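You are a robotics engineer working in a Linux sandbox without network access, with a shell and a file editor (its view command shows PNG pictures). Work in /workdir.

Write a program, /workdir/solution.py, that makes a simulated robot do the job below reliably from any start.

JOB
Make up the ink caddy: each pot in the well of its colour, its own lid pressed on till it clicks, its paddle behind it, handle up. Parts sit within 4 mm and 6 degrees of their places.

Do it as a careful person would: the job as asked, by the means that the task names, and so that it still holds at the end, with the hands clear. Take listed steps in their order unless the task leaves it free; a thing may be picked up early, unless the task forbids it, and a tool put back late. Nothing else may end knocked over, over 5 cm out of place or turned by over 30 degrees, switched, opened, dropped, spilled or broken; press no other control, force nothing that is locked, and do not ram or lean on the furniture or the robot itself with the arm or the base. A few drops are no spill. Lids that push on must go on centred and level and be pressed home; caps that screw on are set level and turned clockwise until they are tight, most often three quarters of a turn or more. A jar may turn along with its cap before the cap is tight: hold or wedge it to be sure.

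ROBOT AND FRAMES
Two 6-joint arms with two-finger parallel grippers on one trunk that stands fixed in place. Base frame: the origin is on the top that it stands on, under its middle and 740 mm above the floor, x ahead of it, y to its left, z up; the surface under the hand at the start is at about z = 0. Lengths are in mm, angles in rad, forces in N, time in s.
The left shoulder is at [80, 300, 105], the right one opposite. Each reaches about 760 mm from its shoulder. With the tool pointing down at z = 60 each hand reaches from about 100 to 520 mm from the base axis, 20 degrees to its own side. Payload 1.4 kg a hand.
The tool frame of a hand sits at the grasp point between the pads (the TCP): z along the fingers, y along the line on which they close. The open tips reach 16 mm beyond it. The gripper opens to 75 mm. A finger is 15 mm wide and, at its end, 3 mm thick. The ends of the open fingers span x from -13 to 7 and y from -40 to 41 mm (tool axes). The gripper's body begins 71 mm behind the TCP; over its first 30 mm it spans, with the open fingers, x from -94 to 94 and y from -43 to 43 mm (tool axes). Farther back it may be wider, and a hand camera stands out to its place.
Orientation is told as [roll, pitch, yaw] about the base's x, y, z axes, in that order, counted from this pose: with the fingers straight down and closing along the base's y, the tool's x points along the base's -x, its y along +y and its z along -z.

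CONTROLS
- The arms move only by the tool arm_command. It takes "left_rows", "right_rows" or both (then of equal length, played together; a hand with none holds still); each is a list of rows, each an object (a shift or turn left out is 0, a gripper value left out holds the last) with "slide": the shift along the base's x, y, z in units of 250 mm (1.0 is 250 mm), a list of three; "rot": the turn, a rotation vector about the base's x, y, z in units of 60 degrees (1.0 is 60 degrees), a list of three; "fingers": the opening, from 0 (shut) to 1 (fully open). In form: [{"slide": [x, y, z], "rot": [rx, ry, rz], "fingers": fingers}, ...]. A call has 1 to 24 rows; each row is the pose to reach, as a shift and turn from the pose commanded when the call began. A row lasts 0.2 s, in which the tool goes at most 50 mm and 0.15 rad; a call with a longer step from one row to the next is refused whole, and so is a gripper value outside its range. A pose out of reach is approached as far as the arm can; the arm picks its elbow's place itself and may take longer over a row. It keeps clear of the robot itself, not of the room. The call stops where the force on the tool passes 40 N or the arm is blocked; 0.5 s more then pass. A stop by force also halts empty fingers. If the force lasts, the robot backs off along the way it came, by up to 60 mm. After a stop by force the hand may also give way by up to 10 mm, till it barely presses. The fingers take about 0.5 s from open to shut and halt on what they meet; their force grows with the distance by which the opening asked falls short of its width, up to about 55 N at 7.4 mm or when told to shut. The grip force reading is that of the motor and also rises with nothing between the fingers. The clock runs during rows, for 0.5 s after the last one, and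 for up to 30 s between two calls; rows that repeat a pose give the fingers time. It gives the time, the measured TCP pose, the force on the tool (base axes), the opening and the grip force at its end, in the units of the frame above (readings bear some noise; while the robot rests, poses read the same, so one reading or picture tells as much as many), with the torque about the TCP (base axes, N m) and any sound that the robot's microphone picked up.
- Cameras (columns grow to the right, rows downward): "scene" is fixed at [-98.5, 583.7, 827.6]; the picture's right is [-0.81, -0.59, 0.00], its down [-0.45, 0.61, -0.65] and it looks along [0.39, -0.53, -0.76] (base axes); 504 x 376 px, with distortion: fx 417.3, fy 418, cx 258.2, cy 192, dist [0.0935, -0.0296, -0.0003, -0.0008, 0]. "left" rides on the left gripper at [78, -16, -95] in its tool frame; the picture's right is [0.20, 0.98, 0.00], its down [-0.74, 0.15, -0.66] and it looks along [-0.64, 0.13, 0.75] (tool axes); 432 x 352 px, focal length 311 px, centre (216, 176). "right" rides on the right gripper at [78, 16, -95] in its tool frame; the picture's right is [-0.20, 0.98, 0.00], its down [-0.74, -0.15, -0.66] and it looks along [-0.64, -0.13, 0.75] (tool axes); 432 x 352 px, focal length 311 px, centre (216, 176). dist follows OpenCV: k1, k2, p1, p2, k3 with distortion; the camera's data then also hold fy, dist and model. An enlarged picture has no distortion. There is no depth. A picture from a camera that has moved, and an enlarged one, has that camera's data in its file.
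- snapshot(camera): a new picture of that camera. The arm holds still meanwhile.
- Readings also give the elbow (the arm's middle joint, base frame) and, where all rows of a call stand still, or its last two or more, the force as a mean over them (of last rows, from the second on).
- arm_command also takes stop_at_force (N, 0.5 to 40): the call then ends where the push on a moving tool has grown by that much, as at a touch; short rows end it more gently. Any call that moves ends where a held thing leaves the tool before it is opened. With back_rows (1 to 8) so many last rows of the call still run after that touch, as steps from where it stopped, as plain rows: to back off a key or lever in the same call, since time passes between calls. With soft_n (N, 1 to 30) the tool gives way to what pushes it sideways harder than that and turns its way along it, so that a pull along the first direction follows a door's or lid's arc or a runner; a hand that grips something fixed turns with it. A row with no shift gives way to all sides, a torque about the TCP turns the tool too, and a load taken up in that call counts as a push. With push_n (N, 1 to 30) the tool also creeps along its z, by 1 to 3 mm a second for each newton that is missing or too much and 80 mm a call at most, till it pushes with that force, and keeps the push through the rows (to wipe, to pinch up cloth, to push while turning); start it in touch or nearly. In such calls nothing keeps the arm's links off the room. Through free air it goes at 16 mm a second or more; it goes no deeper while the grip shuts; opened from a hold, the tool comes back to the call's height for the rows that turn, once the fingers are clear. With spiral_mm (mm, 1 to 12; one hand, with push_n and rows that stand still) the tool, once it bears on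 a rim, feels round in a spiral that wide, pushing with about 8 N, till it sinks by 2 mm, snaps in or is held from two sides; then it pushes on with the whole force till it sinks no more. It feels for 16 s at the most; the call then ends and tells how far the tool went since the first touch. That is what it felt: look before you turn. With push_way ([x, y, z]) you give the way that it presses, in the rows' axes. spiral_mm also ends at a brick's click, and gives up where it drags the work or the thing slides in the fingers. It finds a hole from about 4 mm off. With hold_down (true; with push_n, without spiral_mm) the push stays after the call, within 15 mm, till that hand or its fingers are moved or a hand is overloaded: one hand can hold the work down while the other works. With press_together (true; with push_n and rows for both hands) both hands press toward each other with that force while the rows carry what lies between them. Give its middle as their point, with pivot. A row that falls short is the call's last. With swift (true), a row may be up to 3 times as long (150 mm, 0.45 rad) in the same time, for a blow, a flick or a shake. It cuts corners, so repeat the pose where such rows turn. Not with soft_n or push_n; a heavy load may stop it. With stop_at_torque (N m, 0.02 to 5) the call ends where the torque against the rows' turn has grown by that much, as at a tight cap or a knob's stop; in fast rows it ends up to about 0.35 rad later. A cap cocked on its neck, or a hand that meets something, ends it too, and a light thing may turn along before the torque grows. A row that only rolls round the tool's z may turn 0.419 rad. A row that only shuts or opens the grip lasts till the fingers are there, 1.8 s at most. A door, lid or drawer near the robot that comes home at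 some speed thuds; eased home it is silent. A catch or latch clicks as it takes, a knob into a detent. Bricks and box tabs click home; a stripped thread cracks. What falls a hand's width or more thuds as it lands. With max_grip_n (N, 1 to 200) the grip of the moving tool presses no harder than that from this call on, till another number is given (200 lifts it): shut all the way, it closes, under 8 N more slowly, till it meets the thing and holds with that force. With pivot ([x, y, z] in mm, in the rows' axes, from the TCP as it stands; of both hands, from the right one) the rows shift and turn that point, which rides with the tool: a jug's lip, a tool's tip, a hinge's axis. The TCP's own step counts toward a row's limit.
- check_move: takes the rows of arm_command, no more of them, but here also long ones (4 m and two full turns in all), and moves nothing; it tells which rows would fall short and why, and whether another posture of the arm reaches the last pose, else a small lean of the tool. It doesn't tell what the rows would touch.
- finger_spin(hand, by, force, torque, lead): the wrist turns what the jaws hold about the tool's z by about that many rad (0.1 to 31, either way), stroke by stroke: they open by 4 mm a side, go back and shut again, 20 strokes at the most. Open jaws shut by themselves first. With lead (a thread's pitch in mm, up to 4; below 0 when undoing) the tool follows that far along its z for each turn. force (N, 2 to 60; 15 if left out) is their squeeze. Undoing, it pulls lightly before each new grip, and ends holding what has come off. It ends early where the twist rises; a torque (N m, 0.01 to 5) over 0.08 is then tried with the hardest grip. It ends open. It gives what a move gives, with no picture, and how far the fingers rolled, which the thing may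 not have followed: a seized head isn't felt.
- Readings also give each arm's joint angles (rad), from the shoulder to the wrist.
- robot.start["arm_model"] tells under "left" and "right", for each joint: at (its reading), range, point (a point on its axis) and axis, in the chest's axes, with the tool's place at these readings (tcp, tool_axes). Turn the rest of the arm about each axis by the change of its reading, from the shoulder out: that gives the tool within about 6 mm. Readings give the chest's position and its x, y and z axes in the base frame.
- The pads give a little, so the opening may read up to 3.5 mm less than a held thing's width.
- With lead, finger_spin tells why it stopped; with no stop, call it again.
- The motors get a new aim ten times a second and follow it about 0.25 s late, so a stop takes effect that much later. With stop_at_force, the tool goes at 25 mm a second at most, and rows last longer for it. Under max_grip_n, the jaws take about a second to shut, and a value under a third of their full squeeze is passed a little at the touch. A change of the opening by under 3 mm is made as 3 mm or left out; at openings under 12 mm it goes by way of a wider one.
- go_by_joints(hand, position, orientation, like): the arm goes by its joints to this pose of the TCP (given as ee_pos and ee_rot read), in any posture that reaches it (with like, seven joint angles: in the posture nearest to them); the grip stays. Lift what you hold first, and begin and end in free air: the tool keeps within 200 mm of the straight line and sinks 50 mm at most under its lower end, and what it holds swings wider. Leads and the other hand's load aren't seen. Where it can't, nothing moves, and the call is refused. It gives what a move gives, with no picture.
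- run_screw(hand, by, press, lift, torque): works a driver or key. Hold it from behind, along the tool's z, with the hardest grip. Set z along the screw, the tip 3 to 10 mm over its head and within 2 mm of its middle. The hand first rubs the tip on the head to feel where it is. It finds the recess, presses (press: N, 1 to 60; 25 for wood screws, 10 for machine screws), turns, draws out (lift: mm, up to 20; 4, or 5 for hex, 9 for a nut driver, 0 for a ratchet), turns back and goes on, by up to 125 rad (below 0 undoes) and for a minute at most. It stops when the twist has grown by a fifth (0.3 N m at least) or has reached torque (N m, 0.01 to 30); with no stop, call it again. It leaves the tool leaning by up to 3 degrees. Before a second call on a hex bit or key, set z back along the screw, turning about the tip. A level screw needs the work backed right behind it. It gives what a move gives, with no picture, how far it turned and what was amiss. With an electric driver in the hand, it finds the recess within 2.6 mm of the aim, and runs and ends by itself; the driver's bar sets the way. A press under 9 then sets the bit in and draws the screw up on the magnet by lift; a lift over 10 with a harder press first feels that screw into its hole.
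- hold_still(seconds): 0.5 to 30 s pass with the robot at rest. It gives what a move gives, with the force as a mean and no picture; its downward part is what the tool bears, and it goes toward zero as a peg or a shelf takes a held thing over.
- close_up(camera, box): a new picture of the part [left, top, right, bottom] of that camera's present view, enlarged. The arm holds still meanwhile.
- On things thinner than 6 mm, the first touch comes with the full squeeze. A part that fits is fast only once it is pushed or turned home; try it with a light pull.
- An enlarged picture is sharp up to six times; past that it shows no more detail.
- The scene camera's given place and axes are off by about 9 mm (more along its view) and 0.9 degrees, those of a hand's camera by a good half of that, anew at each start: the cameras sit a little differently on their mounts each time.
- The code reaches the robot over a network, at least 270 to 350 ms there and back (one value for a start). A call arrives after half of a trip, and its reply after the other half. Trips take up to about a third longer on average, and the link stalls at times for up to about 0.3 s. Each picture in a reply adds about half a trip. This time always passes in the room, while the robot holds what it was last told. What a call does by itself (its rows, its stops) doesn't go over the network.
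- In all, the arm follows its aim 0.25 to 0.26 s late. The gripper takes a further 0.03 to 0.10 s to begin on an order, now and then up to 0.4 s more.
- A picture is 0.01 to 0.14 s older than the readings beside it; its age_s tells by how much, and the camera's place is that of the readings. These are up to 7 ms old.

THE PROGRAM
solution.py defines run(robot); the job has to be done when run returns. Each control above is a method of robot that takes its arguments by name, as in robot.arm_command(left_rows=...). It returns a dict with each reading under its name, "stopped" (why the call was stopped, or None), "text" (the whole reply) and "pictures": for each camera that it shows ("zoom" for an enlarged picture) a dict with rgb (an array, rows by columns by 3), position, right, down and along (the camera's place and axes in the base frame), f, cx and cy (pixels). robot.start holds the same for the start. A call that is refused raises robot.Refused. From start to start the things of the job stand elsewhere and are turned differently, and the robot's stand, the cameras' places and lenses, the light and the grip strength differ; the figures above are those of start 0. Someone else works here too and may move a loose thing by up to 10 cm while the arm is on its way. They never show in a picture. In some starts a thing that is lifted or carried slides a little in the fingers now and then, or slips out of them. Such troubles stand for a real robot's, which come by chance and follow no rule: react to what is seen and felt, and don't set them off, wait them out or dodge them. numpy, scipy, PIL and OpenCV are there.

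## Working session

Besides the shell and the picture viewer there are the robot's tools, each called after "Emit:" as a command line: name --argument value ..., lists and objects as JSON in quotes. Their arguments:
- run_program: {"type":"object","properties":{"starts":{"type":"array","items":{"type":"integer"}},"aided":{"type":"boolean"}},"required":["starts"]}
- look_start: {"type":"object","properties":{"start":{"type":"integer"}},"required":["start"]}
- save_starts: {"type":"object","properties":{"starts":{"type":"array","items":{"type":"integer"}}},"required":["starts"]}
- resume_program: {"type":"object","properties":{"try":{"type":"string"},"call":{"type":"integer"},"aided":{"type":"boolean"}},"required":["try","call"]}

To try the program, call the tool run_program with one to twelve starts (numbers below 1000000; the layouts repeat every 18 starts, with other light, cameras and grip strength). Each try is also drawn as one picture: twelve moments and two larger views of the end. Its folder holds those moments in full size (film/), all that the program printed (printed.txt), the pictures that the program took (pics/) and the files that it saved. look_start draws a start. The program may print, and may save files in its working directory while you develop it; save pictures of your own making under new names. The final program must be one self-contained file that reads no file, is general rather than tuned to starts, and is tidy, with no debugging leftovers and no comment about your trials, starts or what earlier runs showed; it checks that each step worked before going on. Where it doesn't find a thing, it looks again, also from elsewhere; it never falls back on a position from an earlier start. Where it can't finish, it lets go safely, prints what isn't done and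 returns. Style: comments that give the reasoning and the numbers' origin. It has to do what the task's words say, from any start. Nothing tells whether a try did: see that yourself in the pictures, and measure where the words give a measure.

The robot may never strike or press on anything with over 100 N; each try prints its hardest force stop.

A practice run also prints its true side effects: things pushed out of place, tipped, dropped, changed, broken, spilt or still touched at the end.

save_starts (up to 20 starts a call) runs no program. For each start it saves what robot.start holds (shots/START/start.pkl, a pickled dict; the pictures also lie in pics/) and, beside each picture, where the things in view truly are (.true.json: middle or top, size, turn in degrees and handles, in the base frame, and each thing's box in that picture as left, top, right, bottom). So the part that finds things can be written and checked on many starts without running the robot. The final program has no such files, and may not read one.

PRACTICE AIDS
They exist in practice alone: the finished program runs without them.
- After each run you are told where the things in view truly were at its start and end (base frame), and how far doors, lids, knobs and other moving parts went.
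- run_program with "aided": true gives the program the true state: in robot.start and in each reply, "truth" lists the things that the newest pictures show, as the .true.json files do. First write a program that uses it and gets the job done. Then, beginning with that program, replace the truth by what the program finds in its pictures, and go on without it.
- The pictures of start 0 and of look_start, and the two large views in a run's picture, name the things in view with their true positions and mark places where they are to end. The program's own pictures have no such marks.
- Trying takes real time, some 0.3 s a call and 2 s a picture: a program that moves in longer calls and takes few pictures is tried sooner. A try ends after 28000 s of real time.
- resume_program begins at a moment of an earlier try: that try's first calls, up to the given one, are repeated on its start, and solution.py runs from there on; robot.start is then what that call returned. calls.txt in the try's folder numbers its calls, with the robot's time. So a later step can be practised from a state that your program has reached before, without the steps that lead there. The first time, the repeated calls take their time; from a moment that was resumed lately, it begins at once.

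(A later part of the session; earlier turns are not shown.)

```bash
cd /workdir; ls; wc -l src/*.py; cat build.py; cat src/a_geom.py src/b_things.py
```

```text
V.pkl
V2.pkl
__pycache__
an1.py
build.py
core.py
dev_survey.py
exp.py
fing0.py
fit0.py
fit1.py
fit2.py
fit3.py
fit4.py
kin.py
mock.py
mont.py
pics
potitems.pkl
reach.py
runs
shapes0.py
shapes1.py
shapes2.py
shapes3.py
shots
solution.py
src
start0
t1.py
t2.py
t3.py
tab.py
vis0.py
   86 src/a_geom.py
  246 src/b_things.py
  138 src/c_view.py
  269 src/d_arm.py
  151 src/e_cell.py
  890 total
import sys,glob
parts=[open(f).read() for f in sorted(glob.glob('/workdir/src/*.py'))]
text=''.join(parts)
open('/workdir/core.py','w').write(text)
for extra in sys.argv[1:]: text+='\n\n'+open(extra).read()
open('/workdir/solution.py','w').write(text)
print(text.count('\n'),'lines')
import copy
import itertools

import cv2
import numpy as np
from scipy.ndimage import gaussian_filter1d, maximum_filter
from scipy.optimize import least_squares
from scipy.spatial.transform import Rotation

inv, norm, rad = np.linalg.inv, np.linalg.norm, np.radians
UP = np.array([0.0, 0.0, 1.0])


class Trouble(Exception):
    """A step has not worked."""


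# ---------------------------------------------------------------- poses (4 x 4 matrices, mm)

def frame(place=(0, 0, 0), turn=(0, 0, 0)):
    """The pose at a place, turned by a rotation vector."""
    pose = np.eye(4)
    pose[:3, :3] = cv2.Rodrigues(np.array(turn, float))[0]
    pose[:3, 3] = place
    return pose


def from_axes(place, axes):
    """The pose at a place whose x, y and z axes are the given (rounded) rows."""
    return frame(place, Rotation.from_matrix(np.array(axes, float).T).as_rotvec())


def upright(place, yaw=0.0):
    return frame(place, (0, 0, yaw))


def tool_pose(place, heading, lean):
    """The tool pointing down, then leaning its tips toward a heading; its camera trails."""
    return upright(place, heading) @ frame(turn=(0, np.pi - lean, 0))


def shifted(pose, shift):
    return frame(shift) @ pose


def apply(pose, points):
    return np.asarray(points, float) @ pose[:3, :3].T + pose[:3, 3]


def turn_of(pose):
    return Rotation.from_matrix(pose[:3, :3]).as_rotvec()


def yaw_of(pose):
    """The turn about the vertical, told by the y axis, which stays level in tool and things."""
    return np.arctan2(-pose[0, 1], pose[1, 1])


def tilt_of(pose):
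    return np.arccos(np.clip(pose[2, 2], -1, 1))


def bearing(vector):
    return np.arctan2(vector[1], vector[0])


def level(angle):
    """The level unit vectors at these bearings."""
    return np.stack([np.cos(angle), np.sin(angle), np.zeros_like(angle)], axis=-1)


def wrap(angle, period=2 * np.pi):
    return (angle + period / 2) % period - period / 2


def ramp(value, low, high):
    return np.clip((value - low) / (high - low), 0, 1)


def between(start, goal, step):
    """Poses on the straight way after start up to goal, `step` mm or step / 300 rad apart."""
    shift, turn = goal[:3, 3] - start[:3, 3], turn_of(goal @ inv(start))
    count = int(max(norm(shift), 300 * norm(turn)) / step) + 1
    back = shifted(start, -start[:3, 3])
    return [frame(start[:3, 3] + shift * k / count, turn * k / count) @ back
            for k in range(1, count + 1)]


# ---------------------------------------------------------------- colours

COLOURS = ("blue", "yellow", "red", "white", "black")   # as the caddy's labels run
# How the paints look to the hand cameras, as red, green and blue from 0 to 1.
TINT = {"blue": (0.10, 0.22, 0.60), "yellow": (0.78, 0.58, 0.09), "red": (0.62, 0.12, 0.12),
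        "white": (0.66, 0.65, 0.61), "black": (0.09, 0.09, 0.09), "wood": (0.45, 0.28, 0.14)}
ANY, DARKER = np.zeros(3), -np.ones(3) / np.sqrt(3)


def contrast(inner, outer):
    """The way in which the colour changes across an edge from one paint into another."""
    inner, outer = np.array(TINT[inner]), np.array(TINT[outer])
    change = (inner - outer) / (inner + outer + 0.1)
    return change / (norm(change) + 1e-9)


def likeness(rgb, colour):
    """How like a colour each pixel is, from 0 to 1.

    Log ratios of the channels hardly change with shade. Wood has 0.5 to 1.1 of red over blue,
    white and black paint under 0.3; the ramps leave room for a camera's colour cast.
    """
    red, green, blue = np.log(rgb + 0.03).transpose(2, 0, 1)
    if colour == "blue":
        return ramp(blue - red, 0.3, 0.6) * ramp(blue - green, 0.15, 0.35)
    if colour == "red":
        return ramp(red - green, 0.6, 0.85) * ramp(green - blue, 0.5, 0.3)
    if colour == "yellow":
        return ramp(green - blue, 0.7, 0.95) * ramp(red - green, 0.6, 0.45)
    brightness = green - np.median(green)
    if colour == "white":
        return ramp(np.abs(red - blue), 0.48, 0.32) * ramp(brightness, -0.5, -0.2)
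    return ramp(np.abs(red - blue), 0.65, 0.45) * ramp(brightness, -0.3, -0.6)


# ---------------------------------------------------------------- edges
# Edges are four arrays with a row for each sample: its point, the direction along the edge, the
# direction into the thing, and the contrast to expect on going in.

def join(parts):
    return [np.vstack(column) for column in zip(*parts)]


def line(start, end, inward, count, change=ANY):
    start, way = np.array(start, float), np.subtract(end, start)
    points = start + np.outer((np.arange(count) + 0.5) / count, way)
    return [points] + [np.tile(v, (count, 1)) for v in (way / norm(way), inward, change)]


def hoop(radius, centre, keep=None, change=ANY, inward=None):
    """A level circle; `keep` picks samples by their outward directions."""
    out = level(np.arange(48) * np.pi / 24)
    out = out[keep(out)] if keep else out
    return [centre + radius * out, np.cross(UP, out), -out if inward is None else 0 * out + inward,
            np.tile(change, (len(out), 1))]


def lathe(profile, eye):
    """The outline of a convex turned body whose profile, (radius, height), runs upward."""
    def faces_eye(out, low, high):
        return (high[1] - low[1]) * (out @ eye - low[0]) > (high[0] - low[0]) * (eye[2] - low[1])

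    parts = []
    for below, corner, above in zip(profile, profile[1:], profile[2:]):
        parts.append(hoop(corner[0], corner[1] * UP,
                          lambda out: faces_eye(out, below, corner) != faces_eye(out, corner, above)))
    for low, high in zip(profile, profile[1:]):
        if low[0] == high[0] < norm(eye[:2]):
            for out in level(bearing(eye) + np.arccos(low[0] / norm(eye[:2])) * np.array([-1, 1])):
                parts.append(line(low[0] * out + low[1] * UP, low[0] * out + high[1] * UP, -out,
                                  int((high[1] - low[1]) / 4)))
    return join(parts)


def block(half, low, high, rounding, eye):
    """The outline of an upright box with rounded edges."""
    middle, core = (low + high) / 2 * UP, np.array([*half, (high - low) / 2]) - rounding
    parts = []
    for axis, along in enumerate(np.eye(3)):
        for signs in itertools.product((-1, 1), repeat=2):
            corner = np.insert(signs, axis, 0) * core
            sight = eye - middle - corner
            if np.count_nonzero(sight * corner > 0) == 1:
                out = np.cross(along, sight)
                out *= np.sign(out @ corner) / norm(out)
                centre, reach = middle + corner + rounding * out, 0.9 * core[axis] * along
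                parts.append(line(centre - reach, centre + reach, -out, int(core[axis] / 1.7) + 1))
    return join(parts)


def ring(radius, height, degrees=range(0, 360, 45)):
    return radius * level(rad(degrees)) + height * UP


# ---------------------------------------------------------------- the things of the job
# All sizes are in mm and were measured on enlarged pictures of the parts.

class Thing:
    """A thing whose frame sits in the middle of its foot. It rides on its carrier, if it has one.

    `solids` are its bulk: upright boxes as (middle y, half x, half y, corner radius, low, high).
    `probes` are groups of points that should show a colour (True) or not; x points at the camera.
    `sunk` is the height up to which it is hidden in a well, pocket or slot.
    """

    turns = False   # whether its turn about its axis can be seen
    height = 0.0

    def __init__(self, colour):
        self.colour, self.carrier, self.local, self.sunk = colour, None, None, -1.0

    def __str__(self):
        return f"{self.colour} {type(self).__name__.lower()}"

    @property
    def pose(self):
        return self.carrier.pose @ self.local if self.carrier else self.local

    def put(self, pose, carrier=None):
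        self.carrier, self.local = carrier, inv(carrier.pose) @ pose if carrier else pose

    def edges(self, eye):
        edges = self.outline(eye)
        return [column[edges[0][:, 2] > self.sunk] for column in edges]

    def bodies(self, swell=0.0, storeys=2):
        """Points round each solid, in the thing's frame."""
        out = level(np.arange(0.5, 16) * np.pi / 8)
        return [np.vstack([np.sign(out) * (x - corner, y - corner, 0) + (corner + swell) * out
                           + (0, middle, z) for z in np.linspace(low - swell, high + swell, storeys)])
                for middle, x, y, corner, low, high in self.solids]

    def distance(self, points):
        """How far each point is from the thing; below 0 inside of it."""
        local, least = apply(inv(self.pose), points), np.inf
        for middle, x, y, corner, low, high in self.solids:
            out = np.abs(local - (0, middle, (low + high) / 2)) - (x, y, (high - low) / 2)
            out = np.c_[norm(np.maximum(out[:, :2] + corner, 0), axis=1) - corner, out[:, 2]]
            least = np.minimum(least, norm(np.maximum(out, 0), axis=1) + np.minimum(out.max(1), 0))
        return least


class Pot(Thing):
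    solids = ((0, 22.5, 22.5, 22.5, 0, 40), (0, 20.5, 20.5, 20.5, 40, 52))
    width, height, tips = 45.0, 52.0, 25.0

    def outline(self, eye):
        def near(out):
            return out @ eye > 22.5 + 0.25 * norm(eye[:2])

        body = lathe(((20.7, 0), (22.5, 1.8), (22.5, 39)), eye)
        neck = lathe(((20.5, 41), (20.5, 50.2), (18.7, 52), (0, 52)), eye)
        ink = contrast(self.colour, "white")
        parts = [body, neck, hoop(17.8, 52 * UP, change=ink)]
        if self.colour != "white":
            parts += [hoop(22.5, 20.9 * UP, near, ink, UP), hoop(22.5, 38.7 * UP, near, ink, -UP)]
        return join(parts)

    def probes(self):
        front, flanks = (-45, -15, 15, 45), (-95, 95)
        around = np.vstack([ring(29, 12, flanks), ring(29, 34, flanks), ring(28, 52, (150, 210))])
        return [(ring(12, 51), self.colour, True),
                (np.vstack([ring(22.5, 24, front), ring(22.5, 36, front)]), self.colour, True),
                (np.vstack([ring(22.5, 15, front), ring(20.5, 47, front)]), "white", True),
                (around, self.colour, False)]


class Lid(Thing):
    solids = ((0, 25, 25, 25, 0, 14),)
    width, height, tips = 50.0, 14.0, 3.0

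    def outline(self, eye):
        return lathe(((0, 0), (25, 0), (25, 12.6), (23.6, 14), (0, 14)), eye)

    def probes(self):
        return [(np.vstack([ring(8, 14), ring(20, 14)]), self.colour, True),
                (ring(31, 14, (90, 120, 150, 180, 210, 240, 270)), self.colour, False),
                (ring(31, 0, (-75, -45, -15, 15, 45, 75)), self.colour, False)]


class Paddle(Thing):
    """Its blade is the lower half, and wide along y."""

    solids = ((0, 2, 10, 0.1, 0, 50), (0, 5, 6.8, 2.8, 50, 100))
    width, height, tips, turns = 13.6, 100.0, 56.0, True

    def outline(self, eye):
        blade, handle = block((2, 10), 0, 50, 0, eye), block((5, 6.8), 51, 100, 2.8, eye)
        # Where blade and handle meet, only the ends of the blade's shoulder stand out.
        shoulder = (blade[0][:, 2] < 50) | (np.abs(blade[0][:, 1]) > 7.3)
        return join([[column[shoulder] for column in blade],
                     [column[handle[0][:, 2] > 54] for column in handle]])

    def probes(self):
        return [(np.vstack([ring(2, z, (-60, 60)) for z in (38, 46, 58, 66)]), self.colour, True),
                (np.vstack([ring(2, z, (-60, 60)) for z in (74, 82, 90, 96)]), self.colour, True),
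                (np.vstack([ring(16, z, (-90, 90)) for z in (45, 60, 75, 90)]), self.colour, False),
                (ring(8, 108, (140, 180, 220)), self.colour, False)]


class Pocket(Thing):
    """The holder on the board in which a paddle stands at first."""

    solids = ((0, 8, 16, 0.1, 0, 28),)


class Caddy(Thing):
    """Its x runs along the wells from blue to black, its y from the labels to the slotted rail."""

    solids = ((0, 165, 63, 0.1, 0, 34), (51, 165, 12, 0.1, 34, 50))
    turns = True
    PITCH, DECK, RAIL, WELL_Y, SLOT_Y, LABEL_Y = 64.0, 34.0, 50.0, -15.0, 49.0, -51.85

    def __str__(self):
        return "caddy"

    def station(self, colour):
        return self.PITCH * (COLOURS.index(colour) - 2)

    def outline(self, eye):
        x_way, y_way = np.eye(3)[:2]
        toward = np.sign(eye[1] - self.SLOT_Y)
        parts = [line((-165, -63, 34), (165, -63, 34), y_way, 30)]
        parts += [line((x, -63, 34), (x, 25, 34), -x * x_way / 165, 10) for x in (-165, 165)]
        parts += [line((-165, y, 50), (165, y, 50), y_way, 30) for y in (39, 63)]
        for colour in COLOURS:
            x, paint = self.station(colour), contrast(colour, "wood")
            parts.append(hoop(23.25, (x, self.WELL_Y, self.DECK), change=DARKER))
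            for side in (-1, 1):
                y, end = self.LABEL_Y + 7.15 * side, x + 20.1 * side
                parts += [line((x - 18, y, 34.3), (x + 18, y, 34.3), -side * y_way, 10, paint),
                          line((end, -58, 34.3), (end, -46, 34.3), -side * x_way, 4, paint)]
                # A slot's mouth is chamfered: the dark begins at its top on the near side, and
                # at the chamfer's foot on the far side and at the ends.
                y, z = (3.75, 50) if side == toward else (3.0, 48.1)
                y, end = self.SLOT_Y + side * y, x + 11.1 * side
                parts += [line((x - 10, y, z), (x + 10, y, z), -side * y_way, 8, DARKER),
                          line((end, 48 - toward, 48.1), (end, 50 - toward, 48.1), -side * x_way, 3,
                               DARKER)]
        return join(parts)

    def probes(self):
        spots = np.array([(x, self.LABEL_Y + y, self.DECK) for x in (-13, 0, 13) for y in (-2, 2)])
        return [(spots + (self.station(colour), 0, 0), colour, True) for colour in COLOURS[:3]]
```

```bash
cd /workdir; cat src/c_view.py
```

```text
# ---------------------------------------------------------------- pictures

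class View:
    """A picture with its camera's pose, and a mask of the pixels that nothing screens."""

    def __init__(self, picture, camera):
        self.rgb = cv2.GaussianBlur(picture["rgb"].astype(np.float32) / 255, (0, 0), 0.6)
        self.focal, self.centre = picture["f"], np.array([picture["cx"], picture["cy"]])
        self.camera, self.eye = camera, camera[:3, 3]
        self.open = np.ones(self.rgb.shape[:2], np.float32)
        self.colours = {}

    def pixels(self, points):
        local = (points - self.eye) @ self.camera[:3, :3]
        return self.focal * local[..., :2] / np.maximum(local[..., 2:], 5) + self.centre

    def screened(self, bodies):
        """This view without the pixels that these convex bodies cover."""
        view = copy.copy(self)
        view.open = self.open.copy()
        for body in bodies:
            if ((body - self.eye) @ self.camera[:3, 2]).max() > 5:
                corners = np.clip(self.pixels(body), -9000, 9000).astype(np.int32)
                cv2.fillConvexPoly(view.open, cv2.convexHull(corners), 0)
        return view

    @staticmethod
    def sample(image, pixels):
        """The image's values at an array (n, m, 2) of pixels; 0 outside of it."""
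        at = (pixels - 0.5).astype(np.float32)
        return cv2.remap(image, at[..., 0], at[..., 1], cv2.INTER_LINEAR)

    def resemblance(self, thing, places, yaws):
        """How well the colours fit the thing if it stands at each place, from 0 to 1."""
        forward, left = level(yaws)[:, None], level(yaws + np.pi / 2)[:, None]
        score = np.ones(len(places))
        for points, colour, present in thing.probes():
            if colour not in self.colours:
                self.colours[colour] = likeness(self.rgb, colour).astype(np.float32)
            points = points[points[:, 2] > thing.sunk]
            pixels = self.pixels(places[:, None] + points[:, :1] * forward + points[:, 1:2] * left
                                 + points[:, 2:] * UP)
            like, seen = self.sample(self.colours[colour], pixels), self.sample(self.open, pixels)
            # A point that is out of sight speaks neither for nor against it.
            score *= (seen * (like if present else 1 - like) + (1 - seen) * 0.5).mean(1)
        return score

    def candidates(self, thing, height, count):
        """The poses on a level at which the colours fit the thing best, from a 4 mm grid."""
        grid = np.stack(np.meshgrid(np.arange(60.0, 600, 4), np.arange(-660.0, 660, 4), [height]), -1)
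        grid = grid[:, :, 0]
        found = []
        for yaw in rad(np.arange(0, 360, 6)) if isinstance(thing, Caddy) else [None]:
            mark = thing.probes()[0][0].mean(0) if yaw is None else thing.probes()[1][0].mean(0)
            inside = self.sample(self.open, self.pixels(grid + apply(upright(0, yaw or 0), mark))) > 0
            places = grid[inside]
            if len(places):
                yaws = bearing((self.eye - places).T) if yaw is None else np.full(len(places), yaw)
                score = np.zeros(inside.shape)
                score[inside] = self.resemblance(thing, places, yaws)
                peaks = ((score > 0.2) & (score == maximum_filter(score, 5)))[inside]
                found += zip(score[inside][peaks], places[peaks], yaws[peaks])
        found.sort(key=lambda candidate: -candidate[0])
        return [upright(place, yaw) for _, place, yaw in found[:count]]

    def measure(self, edges, pose, reach):
        """Seeks each sample of a thing's edges across its projected line, `reach` pixels each way.

        Gives the pixels found, the lines' normals, and which samples are in sight and found.
        """
        points, along, inward, change = edges
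        pixels = self.pixels(apply(pose, points))
        tangent = self.pixels(apply(pose, points + 0.1 * along)) - pixels
        tangent /= norm(tangent, axis=1, keepdims=True) + 1e-9
        normal = tangent[:, ::-1] * (1, -1)
        inside = self.pixels(apply(pose, points + 0.1 * inward)) - pixels
        normal *= np.sign((normal * inside).sum(1, keepdims=True))
        steps = np.arange(-reach - 2, reach + 2.01, 0.5)
        across = pixels[:, None] + steps[:, None] * normal[:, None]
        profile = np.mean([self.sample(self.rgb, across + k * tangent[:, None])
                           for k in (-1.5, -0.5, 0.5, 1.5)], axis=0)
        # The slope is taken relative to the brightness, so that it is the same in shade.
        slope = 2 * gaussian_filter1d(profile, 1.2, axis=1, order=1)
        slope /= profile.mean(1, keepdims=True) + 0.05
        strength = np.where(change.any(1)[:, None], np.einsum("nsk,nk->ns", slope, change),
                            norm(slope, axis=2))
        clear = self.sample(self.open, across) > 0.99
        clear = clear[:, :-8] & clear[:, 8:]
        nearness = 1 - 0.6 * (steps[4:-4] / (reach + 1)) ** 2
        best = np.argmax(strength[:, 4:-4] * nearness * clear, axis=1) + 4
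        before, peak, after = (strength[np.arange(len(best)), best + k] for k in (-1, 0, 1))
        vertex = np.clip((before - after) / np.minimum(before - 2 * peak + after, -1e-9) / 2, -1, 1)
        found = pixels + (steps[best] + vertex / 2)[:, None] * normal
        in_sight = clear[:, clear.shape[1] // 2]
        return found, normal, in_sight, in_sight & (peak > 0.025) & (peak >= np.maximum(before, after))


class Fit:
    """A pose fitted to a thing's edges in one or more views, sought `reach` mm round a guess.

    `spread` tells how far the pose may lie from the guess: mm along and rad about its own axes.
    `share` is the part of the edge samples in sight that were met, `count` their number, and
    `doubt` the covariance that is left of the six freedoms.
    """

    def __init__(self, views, edges_from, guess, spread, reach=4.0):
        shift, prior = np.zeros(6), np.diag(1 / np.square(spread))
        self.pose, self.doubt = guess, inv(prior)
        for stage, narrowing in enumerate((1, 1, 0.6, 0.4, 0.25, 0, 0)):
            if stage % 3 == 0:
                models = [edges_from(apply(inv(self.pose), view.eye)) for view in views]
            found, soft, in_sight = [], [], 0
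            for view, edges in zip(views, models):
                scale = view.focal / max(100, norm(view.eye - apply(self.pose, edges[0].mean(0))))
                span = max(2, round(reach * narrowing * scale))
                pixels, normal, seen, met = view.measure(edges, self.pose, span)
                found.append((view, edges[0][met], pixels[met], normal[met]))
                soft += [max(0.5, span / 4)] * met.sum()
                in_sight += seen.sum()

            def misses(change):
                pose = guess @ frame(change[:3], change[3:])
                return np.concatenate([((view.pixels(apply(pose, points)) - pixels) * normal).sum(1)
                                       for view, points, pixels, normal in found])

            slope = np.array([misses(shift + 1e-4 * e) - misses(shift) for e in np.eye(6)]).T / 1e-4
            for _ in range(3):
                miss = misses(shift)
                # Cauchy weights. Neighbouring samples err alike, so four count as one.
                weight = 0.25 / (np.square(soft) + miss ** 2)
                self.doubt = inv(slope.T @ (slope * weight[:, None]) + prior)
                shift = shift - self.doubt @ (slope.T @ (weight * miss) + prior @ shift)
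            self.pose = guess @ frame(shift[:3], shift[3:])
        self.count = int((np.abs(misses(shift)) < 1.0).sum())
        self.share = self.count / max(1, in_sight)
        self.strain = np.abs(shift / spread).max()
```

```bash
cd /workdir; cat src/d_arm.py
```

```text
# ---------------------------------------------------------------- the arms

JOINTS = [0, 1, 3, 4, 5, 6]   # the third of the seven readings belongs to no joint
# By how many rad each joint trails its command while it slides, as measured on the arm.
LAG = np.array([0.005, 0.013, 0.011, 0.006, 0.007, 0.008])
# A joint at rest sticks until its command is about twice that far off, so small steps don't take.
# Swung back by this much and brought in afresh, the tool lands within about half a millimetre.
SWING = np.array([0.012, -0.03, 0.0, 0.0, 0.022, 0.02])
# Slices of a finger from its tip back: tool z, least and greatest tool x, thickness.
FINGER = np.array([(16, -6, 7, 3), (-12, -26, 8, 7), (-47, -55, 9, 17), (-71, -94, 10, 24)], float)
FULL_OPENING = 75.0


def hand_points(opening):
    """Points all over the fingers and under the camera, in the tool's frame."""
    points = [(78 + x, y, -80) for x in (-25, 0, 25) for y in (-40, -20, 0, 20, 40)]
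    for z in (16, 10, 3, -5, -14, -24, -35, -47, -59, -71):
        low, high, thickness = (np.interp(-z, -FINGER[:, 0], FINGER[:, k]) for k in (1, 2, 3))
        points += [(x, side * (opening / 2 + y), z) for side in (-1, 1) for y in (0, thickness)
                   for x in np.linspace(low, high, 2 + int((high - low) / 12))]
    return np.array(points)


def hand_bodies(opening):
    """Convex pieces that cover what the hand's camera sees of the hand, with 1.5 mm to spare."""
    bodies = [np.array(list(itertools.product((-94, 15), (-62, 62), (-69, -100))), float)]
    for side, slices in itertools.product((-1, 1), zip(FINGER, FINGER[1:])):
        bodies.append(np.array([(x, side * (opening / 2 + y), z + 1.5) for z, low, high, thick in slices
                                for x in (low - 1.5, high + 1.5) for y in (-1, thick + 1.5)]))
    return bodies


def finger_edges(opening):
    """The sharp outer edges of both pads: their ends and their slanting sides."""
    parts = []
    for side in (-1, 1):
        y, inward = side * opening / 2, (0, side, 0)
        parts += [line((7, y + 0.8 * side, 16), (7, y + 2.2 * side, 16), -UP, 3, DARKER),
                  line((4, y, 16), (-4, y, 16), inward, 6, DARKER),
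                  line((-7.1, y, 14), (-31.8, y, -20), inward, 12, DARKER)]
    return join(parts)


class Arm:
    """An arm with its camera. A posture is six joint readings.

    `pose` is where the tool truly is: the readings with `offsets` added, which calibration finds,
    as it finds `mount`, the camera's pose on the tool. `aim` is the posture last asked for, and
    `command` the pose that the robot is believed to hold as its command.
    """

    def __init__(self, robot, side):
        self.robot, self.side, self.load = robot, side, None
        model, chest = robot.start["arm_model"][side], np.array(robot.start["chest position"])
        self.rest, self.limits, self.pivots, self.axes = (
            np.array(model[key], float)[JOINTS] for key in ("at", "range", "point", "axis"))
        self.pivots += chest
        self.axes /= norm(self.axes, axis=1, keepdims=True)
        self.rest_pose = from_axes(model["tcp"] + chest, model["tool_axes"])
        self.base, self.outward = self.pivots[0] * (1, 1, 0), np.sign(self.pivots[0, 1])
        self.offsets, self.way, self.opening = np.zeros(6), np.zeros(6), FULL_OPENING
        self.posture = self.rest
        self.read(robot.start)
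        self.aim, self.command = self.posture, self.forward(self.posture)
        picture = robot.start["pictures"][side]
        self.mount = inv(self.pose) @ from_axes(
            picture["position"], [picture[axis] for axis in ("right", "down", "along")])

    def chain(self, angles):
        """The tool's pose at these joint angles, and how it moves with each joint."""
        turn, shift, pivots, axes = np.eye(3), np.zeros(3), [], []
        for pivot, axis, angle in zip(self.pivots, self.axes, angles - self.rest):
            pivots.append(turn @ pivot + shift)
            axes.append(turn @ axis)
            turn = turn @ cv2.Rodrigues(axis * angle)[0]
            shift = pivots[-1] - turn @ pivot
        pose = frame(shift)
        pose[:3, :3] = turn
        pose = pose @ self.rest_pose
        return pose, np.vstack([np.cross(axes, pose[:3, 3] - pivots).T, np.transpose(axes)])

    def forward(self, angles):
        return self.chain(angles)[0]

    def inverse(self, pose, angles):
        """The joint angles for a pose by Newton's method from a guess; None if there are none."""
        for _ in range(25):
            now, slope = self.chain(angles)
            miss = np.r_[pose[:3, 3] - now[:3, 3], cv2.Rodrigues(pose[:3, :3] @ now[:3, :3].T)[0][:, 0]]
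            if norm(miss[:3]) < 0.01 and norm(miss[3:]) < 1e-4:
                return angles
            step = np.linalg.lstsq(slope, miss, rcond=None)[0]
            angles = np.clip(angles + step / max(1, np.abs(step).max() / 0.5), *self.limits.T)
        return None

    def solve(self, pose, near=None, spare=0.04):
        """The posture that truly gives a pose, with `spare` rad left to each joint, or None."""
        if near is None:
            near = self.rest - bearing(pose[:3, 3] - self.base) * np.array([1, 0, 0, 0, 0, 0])
        angles = self.inverse(pose, near + self.offsets)
        if angles is None:
            return None
        posture = angles - self.offsets
        # Under 0.6 rad the elbow is nearly straight, and the arm is hard to steer.
        room = min(np.min(posture - self.limits[:, 0]), np.min(self.limits[:, 1] - posture),
                   posture[2] - 0.6)
        return posture if room >= spare else None

    def leaning(self, pose):
        """The pose with the tool leaning by as much more as it takes to reach it, or None."""
        for more in rad(np.arange(0, 1 if self.load else 31, 5)):
            if self.solve(pose @ frame(turn=(0, -more, 0))) is not None:
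                return pose @ frame(turn=(0, -more, 0))
        return None

    def heading_to(self, place):
        return bearing(place - self.base)

    @property
    def aimed_pose(self):
        return self.forward(self.aim + self.offsets)

    def read(self, reply):
        """Takes a reply's readings. The tool's pose is told more finely than the joints."""
        turn = Rotation.from_euler("xyz", reply[f"{self.side}_ee_rot"]).as_rotvec()
        pose = frame(reply[f"{self.side}_ee_pos"], turn) @ frame(turn=(0, np.pi, 0))
        angles = np.array(reply[f"{self.side}_joint angles"])[JOINTS]
        finer = self.inverse(pose, angles)
        self.posture = angles if finer is None else finer
        self.pose = self.forward(self.posture + self.offsets)
        self.width = reply[f"{self.side}_gripper_width"]

    def send(self, commands, **options):
        """Plays commanded poses, a row each, and gives the last reply."""
        for first in range(0, len(commands), 24):
            part = commands[first:first + 24]
            rows = [{"slide": ((pose[:3, 3] - self.command[:3, 3]) / 250).tolist(),
                     "rot": (turn_of(pose @ inv(self.command)) / rad(60)).tolist(),
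                     "fingers": self.opening / FULL_OPENING} for pose in part]
            reply = self.robot.arm_command(**{f"{self.side}_rows": rows}, **options)
            self.read(reply)
            self.command = part[-1]
            if reply["stopped"] or "push_n" in options:
                # The robot has chosen its own command, near to where the tool is.
                self.way = np.zeros(6)
                self.resync()
                break
        return reply

    def resync(self):
        self.aim, self.command = self.posture, self.forward(self.posture + LAG * self.way)

    def play(self, postures, **options):
        """Goes through postures, commanding each joint ahead by what it will trail."""
        commands = [self.command]
        for posture in postures:
            self.way = np.where(np.abs(posture - self.aim) > 5e-4, np.sign(posture - self.aim), self.way)
            self.aim = posture
            ahead = np.clip(posture + LAG * self.way, *(self.limits + (0.005, -0.005)).T)
            # A row may be 50 mm and 0.15 rad long.
            commands += between(commands[-1], self.forward(ahead), 44)
        return self.send(commands[1:], **options)

    def postures(self, poses, spare=0.0):
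        """The postures along a way of poses, or None if one is out of reach."""
        chain = [self.aim]
        for pose in poses:
            chain.append(self.solve(pose, chain[-1], spare))
            if chain[-1] is None:
                return None
        return chain[1:]

    def glide(self, goal, step, **options):
        """Goes straight to a pose by `step` mm a row."""
        postures = self.postures(between(self.aimed_pose, goal, step), -0.1)
        if postures is None:
            raise Trouble(f"the {self.side} arm can't reach {goal[:3, 3].round()}")
        return self.play(postures + postures[-1:], **options)

    def move(self, goal, step=22.0):
        """Glides through free air, and makes up for it if the tool ends well off its goal."""
        for allowed in (7, 20):
            if self.glide(goal, step)["stopped"]:
                break
            if norm(self.pose[:3, 3] - goal[:3, 3]) < allowed:
                return
            self.resync()
        raise Trouble(f"the {self.side} hand was held up on its way to {goal[:3, 3].round()}")

    def settle(self, goal, point, tolerance):
        """Brings a point (tool frame) to its place at the goal pose, from 12 mm above.

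        The joints then stand as they do in a steady descent, which can follow without a jerk.
        """
        posture, above = self.solve(goal, self.aim, -0.1), self.solve(shifted(goal, 12 * UP), self.aim, -0.1)
        if posture is None or above is None:
            raise Trouble(f"the {self.side} arm can't reach {goal[:3, 3].round()}")
        swing = np.where(SWING, SWING, above - posture)
        for _ in range(5):
            self.play([posture + share * swing for share in (1, 1, 0.75, 0.5, 0.3, 0.15, 0, 0)])
            miss = apply(self.pose, point) - apply(goal, point)
            # A large miss is an error of the believed command; half of a small one is chance.
            trust = 1.0 if norm(miss) > 2.5 else 0.5
            self.command = self.forward(posture + LAG * self.way + trust * (self.posture - posture))
            if norm(miss * (1, 1, 0.3)) < tolerance:
                break

    def grip(self, opening):
        self.opening = opening
        return self.send([self.command] * 3)

    def picture(self, points=None):
        """A new picture; with points, enlarged round them up to three times."""
        if points is None:
            return self.robot.snapshot(camera=self.side)["pictures"][self.side]
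        whole = View(self.robot.start["pictures"][self.side], self.pose @ self.mount)
        size, pixels = np.array(whole.open.shape[::-1]), whole.pixels(points)
        half = size / 2 * np.clip((np.ptp(pixels, axis=0) / size).max(), 1 / 3, 1)
        middle = np.clip((pixels.min(0) + pixels.max(0)) / 2, half, size - half)
        box = np.r_[middle - half, middle + half].round().astype(int).tolist()
        return self.robot.close_up(camera=self.side, box=box)["pictures"]["zoom"]

    def view(self, picture, pose=None):
        """The picture as a view from the tool's pose, without the pixels of the hand itself."""
        pose = self.pose if pose is None else pose
        return View(picture, pose @ self.mount).screened(
            [apply(pose, body) for body in hand_bodies(self.width)])

    def find_fingers(self, pictures):
        """Corrects the camera's place on the tool by where its pictures show the open pads."""
        views, edges = [View(picture, self.mount) for picture in pictures], finger_edges(self.width)
        fits = [Fit(views, lambda eye: edges, frame((x, y, 0)), [8, 8, 8] + [0.005] * 3)
                for x in (-6, 0, 6) for y in (-6, 0, 6)]
        best = max(fits, key=lambda fit: fit.count)
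        if best.share < 0.6:
            raise Trouble(f"the {self.side} camera doesn't show its fingers clearly")
        self.mount = self.untried_mount = shifted(self.mount, -best.pose[:3, 3])
        return best

    def calibrate(self, sightings, caddy):
        """Finds the offsets and the camera's turn that let all sightings of the caddy agree.

        A sighting is a posture, the caddy's pose as the camera saw it, and that pose's doubt.
        Gives the caddy's pose and each sighting's miss, in standard deviations.
        """
        # The first joint's offset can't be told from the caddy's place, so it stays 0.
        def unpack(x):
            return (np.r_[0, x[:5]], frame(turn=x[5:8]) @ self.untried_mount,
                    upright((*(caddy[:2, 3] + x[8:10]), 0), yaw_of(caddy) + x[10]))

        def misses(x):
            offsets, mount, pose = unpack(x)
            gaps = [inv(pose) @ self.forward(posture + offsets) @ mount @ seen
                    for posture, seen, _ in sightings]
            return np.array([white @ np.r_[gap[:3, 3], turn_of(gap)]
                             for gap, white in zip(gaps, whiteners)])

        # Play and sag of the joints leave about 0.8 mm and 0.2 degrees unexplained.
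        noise = np.diag(np.square([0.8] * 3 + [0.004] * 3))
        whiteners = [inv(np.linalg.cholesky(doubt + noise)) for _, _, doubt in sightings]
        spread = np.array([0.03, 0.03, 0.05, 0.05, 0.05, 0.01, 0.01, 0.01, 100, 100, 1])
        found = least_squares(lambda x: np.r_[misses(x).ravel(), x / spread], np.zeros(11),
                              x_scale=spread, loss="soft_l1", f_scale=2).x
        rest = np.sqrt(np.mean(misses(found) ** 2, axis=1))
        self.offsets, self.mount, pose = unpack(found)
        self.pose = self.forward(self.posture + self.offsets)
        return pose, rest
```

```bash
cd /workdir; cat src/e_cell.py dev_survey.py mock.py
```

```text
# ---------------------------------------------------------------- seeing and getting about

BOARD = 9.0      # the height of the boards on which the parts lie
CLEAR = 14.0     # the room kept on the way; the tool strays by about 6 mm
# How far a thing may seem to be from level and from its height, after calibration.
LEVEL, HEIGHT = 0.007, 1.5


class Cell:
    """Both arms and what is known about the things on the table."""

    def __init__(self, robot):
        self.left, self.right = self.arms = Arm(robot, "left"), Arm(robot, "right")
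        self.caddy = Caddy(None)
        self.pots, self.lids, self.paddles = ([kind(colour) for colour in COLOURS]
                                              for kind in (Pot, Lid, Paddle))
        self.things = [self.caddy] + self.pots + self.lids + self.paddles

    def known(self):
        return [thing for thing in self.things if thing.local is not None]

    def fit(self, thing, views, guess, spread, reach=4.0):
        """A fit of the thing to what the other things leave in sight of it."""
        def away(pose, height, view):
            return norm(apply(pose, height / 2 * UP) - view.eye)

        parts = [other for other in self.known() if other is not thing and other.height]
        views = [view.screened([apply(other.pose, body) for other in parts for body in other.bodies(1.5)
                                if thing is self.caddy or other.carrier in self.arms
                                or away(other.pose, other.height, view) < away(guess, thing.height, view)])
                 for view in views]
        fit = Fit(views, thing.edges, guess, spread, reach)
        yaw = yaw_of(fit.pose) if thing is self.caddy else bearing(views[0].eye - fit.pose[:3, 3])
        fit.resemblance = views[0].resemblance(thing, fit.pose[None, :3, 3], np.array([yaw]))[0]
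        fit.good = (fit.count >= 60 and fit.share > 0.6 if thing is self.caddy
                    else fit.count >= 20 and fit.share > 0.55 and fit.resemblance > 0.25)
        return fit

    def fit_standing(self, thing, views, guess, reach=4.0):
        """A fit of a thing that stands on the table or on a board."""
        height = BOARD if guess[2, 3] > BOARD / 2 else 0.0
        lean = 0.05 if isinstance(thing, Paddle) else LEVEL   # a paddle is loose in its pocket
        spread = (10, 10, HEIGHT, lean, lean, 0.1 if thing.turns else 1e-4)
        return self.fit(thing, views, upright((*guess[:2, 3], height), yaw_of(guess)), spread, reach)

    def search(self, thing, view):
        """The best good fit of a standing thing anywhere in a view, or None."""
        fits = []
        for guess in view.candidates(thing, 0.0 if thing is self.caddy else BOARD, 4):
            if thing is self.caddy:
                # Its edges tell its whole pose, so this works before calibration too.
                for reach in (7, 4):
                    fit = self.fit(thing, [view], guess, (20, 20, 12, 0.06, 0.06, 0.1), reach)
                    guess = fit.pose
            elif isinstance(thing, Paddle):
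                fit = self.fit_standing(thing, [view], upright(guess[:3, 3], 0.0))
            else:
                # Its size in the picture tells whether it stands on a board or beside it.
                guess = self.fit(thing, [view], guess, (15, 15, 8, LEVEL, LEVEL, 1e-4)).pose
                fit = self.fit_standing(thing, [view], guess)
            if fit.good:
                fits.append(fit)
                if fit.share > 0.8:
                    break
        return max(fits, key=lambda fit: fit.count, default=None)

    def room(self, arm, poses, opening, besides=None):
        """For each tool pose, how far the hand and its load stay from everything else."""
        points = hand_points(opening)
        if arm.load:
            points = np.vstack([points] + [apply(arm.load.local, body) for body in arm.load.bodies(0, 5)])
        cloud = np.vstack([apply(pose, points) for pose in poses])
        gaps = [thing.distance(cloud) for thing in self.known() if thing not in (besides, arm.load)]
        return np.min(gaps + [np.full(len(cloud), 99.0)], axis=0).reshape(len(poses), -1).min(1)

    def travel(self, arm, goal):
        """Goes to a pose by the lowest way that is within reach and keeps clear of all things."""
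        start = arm.aimed_pose
        opening = arm.width if arm.load else max(arm.width, arm.opening)
        top, ends = max(start[2, 3], goal[2, 3]), (start, goal)
        at_ends, best = self.room(arm, ends, opening), (-np.inf, None)
        routes = [[]] + [[shifted(end, (top + rise - end[2, 3]) * UP - pull * level(arm.heading_to(end[:3, 3])))
                          for end in ends]
                         for rise, pull in sorted(itertools.product((0, 12, 25, 45, 70), (0, 40, 80)), key=sum)]
        for route in routes[0 if abs(start[2, 3] - goal[2, 3]) < 45 else 1:]:
            corners = [start] + [arm.leaning(corner) for corner in route] + [goal]
            if any(corner is None for corner in corners):
                continue
            poses = [pose for leg in zip(corners, corners[1:]) for pose in between(*leg, 10)]
            # Right over a thing that is taken or put down there is less room than on the way.
            wanted = [min([CLEAR] + [gap - 1 + 0.3 * norm(pose[:2, 3] - end[:2, 3])
                                     for gap, end in zip(at_ends, ends)]) for pose in poses]
            spare = (self.room(arm, poses, opening) - wanted).min()
            if spare > best[0] and arm.postures(poses[::2]) is not None:
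                best = spare, corners
                if spare >= 0:
                    break
        if best[0] < -6:
            raise Trouble(f"the {arm.side} hand has no clear way to {goal[:3, 3].round()}")
        corners = best[1]
        for last, corner in zip(corners, corners[1:]):
            if len(between(last, corner, 3)) > 1:
                arm.move(corner)

    def park(self, arm):
        place = np.array([210, 380 * arm.outward, 150])
        if norm(arm.pose[:3, 3] - place) > 30:
            self.travel(arm, tool_pose(place, arm.heading_to(place), rad(10)))

    def overlook(self, arm, spot):
        """A view from on high with a spot of the table in the part that the fingers leave free."""
        spot = np.array([*spot, 150.0])
        heading = arm.heading_to(spot)
        pose = arm.leaning(tool_pose(spot - 70 * level(heading), heading, rad(5)))
        if pose is not None:
            arm.opening = FULL_OPENING
            self.travel(arm, pose)
        return arm.view(arm.picture())

    def calibrate(self, arm):
        """Learns an arm's errors from views of the caddy in which all joints stand differently."""
        for x, y in ((330, 40), (330, -60), (330, 140), (250, 0), (400, 0)):
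            fit = self.search(self.caddy, self.overlook(arm, (x, y * arm.outward)))
            if fit:
                break
        else:
            raise Trouble(f"the {arm.side} camera doesn't find the caddy")
        self.caddy.put(upright(fit.pose[:3, 3] * (1, 1, 0), yaw_of(fit.pose)))
        middle, shots = self.caddy.pose[:3, 3], []
        # From the caddy's middle: back, to the arm's side, up; the turn off the arm's line; lean.
        for back, aside, up, turn, lean in ((60, 80, 150, 0, 5), (40, 50, 140, 40, 5), (80, 0, 115, 40, 25),
                                            (20, 40, 110, 0, 0), (20, -20, 110, 0, 20),
                                            (30, 30, 115, -35, 10), (90, 0, 115, 15, 0)):
            place = middle + (-back, aside * arm.outward, up)
            pose = arm.leaning(tool_pose(place, arm.heading_to(place) + arm.outward * rad(turn), rad(lean)))
            if pose is not None:
                self.travel(arm, pose)
                shots.append((arm.posture, arm.pose, arm.picture()))
        arm.find_fingers([picture for _, _, picture in shots[::2]])
        sightings = []
        for posture, _, picture in shots:
            view = arm.view(picture, arm.forward(posture + arm.offsets))
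            fit = self.fit(self.caddy, [view], self.caddy.pose, (20, 20, 12, 0.06, 0.06, 0.1), 7)
            fit = fit if fit.share > 0.8 else self.search(self.caddy, view)
            if fit:
                sightings.append((posture, inv(view.camera) @ fit.pose, fit.doubt))
                pose, misses = arm.calibrate(sightings, fit.pose)
                self.caddy.put(pose)
        return misses
import pickle,time
np.set_printoptions(suppress=True,precision=2,linewidth=200)
def run(robot):
    c=Cell(robot);out=dict(start=robot.start,views=[])
    try:
        for a in c.arms: a.move(a.leaning(shifted(a.pose,30*UP)))
        for a in c.arms: c.park(a)
        for a in c.arms:
            t=time.process_time()
            m=c.calibrate(a);print(a.side,m,np.degrees(a.offsets),a.mount[:3,3],c.caddy.pose[:2,3],np.degrees(yaw_of(c.caddy.pose)).round(1),round(time.process_time()-t,1))
            for spot in ((200,0),(300,300),(380,330),(300,430),(380,450),(230,300)):
                pic=[];old=a.picture
                a.picture=lambda:(pic.append(old()),pic[0])[1]
                v=c.overlook(a,(spot[0],spot[1]*a.outward));a.picture=old
                out['views'].append(dict(side=a.side,pic=pic[0],camera=v.camera,open=v.open.astype('uint8')))
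            c.park(a)
    finally:
        pickle.dump(out,open('survey.pkl','wb'))
from core import *
import pickle,json,glob
np.set_printoptions(suppress=True,precision=2,linewidth=200)
class Mock:
    def __init__(s,n):
        s.start=pickle.load(open(f'/workdir/shots/{n}/start.pkl','rb'));s.r=dict(s.start);s.calls=0;s.rows=0
    def attach(s,c):
        s.arms={a.side:a for a in c.arms};s.cmd={a.side:a.command.copy() for a in c.arms};s.q={a.side:a.posture.copy() for a in c.arms}
    def arm_command(s,**k):
        side='left' if 'left_rows' in k else 'right';a=s.arms[side];C=s.cmd[side];last=C;s.calls+=1
        for row in k[side+'_rows']:
            P=frame(C[:3,3]+250*np.array(row['slide']),np.array(row['rot'])*np.pi/3)@shifted(C,-C[:3,3]);s.rows+=1
            assert norm(P[:3,3]-last[:3,3])<50 and norm(turn_of(P@inv(last)))<.15
            last=P;q=a.inverse(P,s.q[side]+1e-3)
            assert q is not None,('unreachable row',side,P[:3,3])
            s.q[side]=np.clip(s.q[side],q-LAG,q+LAG)
        s.cmd[side]=last;T=a.forward(s.q[side])
        s.r[side+'_ee_pos']=T[:3,3];s.r[side+'_ee_rot']=Rotation.from_matrix((T@frame(turn=(0,np.pi,0)))[:3,:3]).as_euler('xyz')
        s.r[side+'_joint angles']=np.insert(s.q[side],2,0);s.r[side+'_gripper_width']=75*row['fingers'];s.r['stopped']=None
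        return dict(s.r)
    def snapshot(s,camera): return s.start
def truth(n):
    out={}
    for f in glob.glob(f'/workdir/shots/{n}/pics/*.true.json'):
        for t in json.load(open(f))['things']: out[t['name']]=t
    return out
def tname(t): return 'ink caddy' if isinstance(t,Caddy) else t.colour+{Pot:' ink pot',Lid:' pot lid',Paddle:' ink paddle'}[type(t)]
def tpose(t,T):
    x=T.get(tname(t))
    return x and upright((*x['centre'][:2],x['foot_top_z'][0]),rad(x['yaw'])+(np.pi/2 if isinstance(t,Paddle) else 0))
if __name__=='__main__':
  for n in range(18):
    r=Mock(n);c=Cell(r);r.attach(c);T=truth(n)
    for a in c.arms: a.move(a.leaning(shifted(a.pose,30*UP)))
    for a in c.arms: c.park(a)
    class F: pose=tpose(c.caddy,T);share=.9;doubt=np.eye(6)*1e-6
    c.search=c.fit=lambda *a:F
    for a in c.arms:
        a.find_fingers=lambda p:None;a.calibrate=lambda s,p:(p,len(s))
        print(c.calibrate(a),end=' ')
        for spot in ((200,0),(300,300),(380,330),(300,430),(380,450),(230,300)): c.overlook(a,(spot[0],spot[1]*a.outward))
        c.park(a)
    print(n,r.calls,r.rows,len(T))
```

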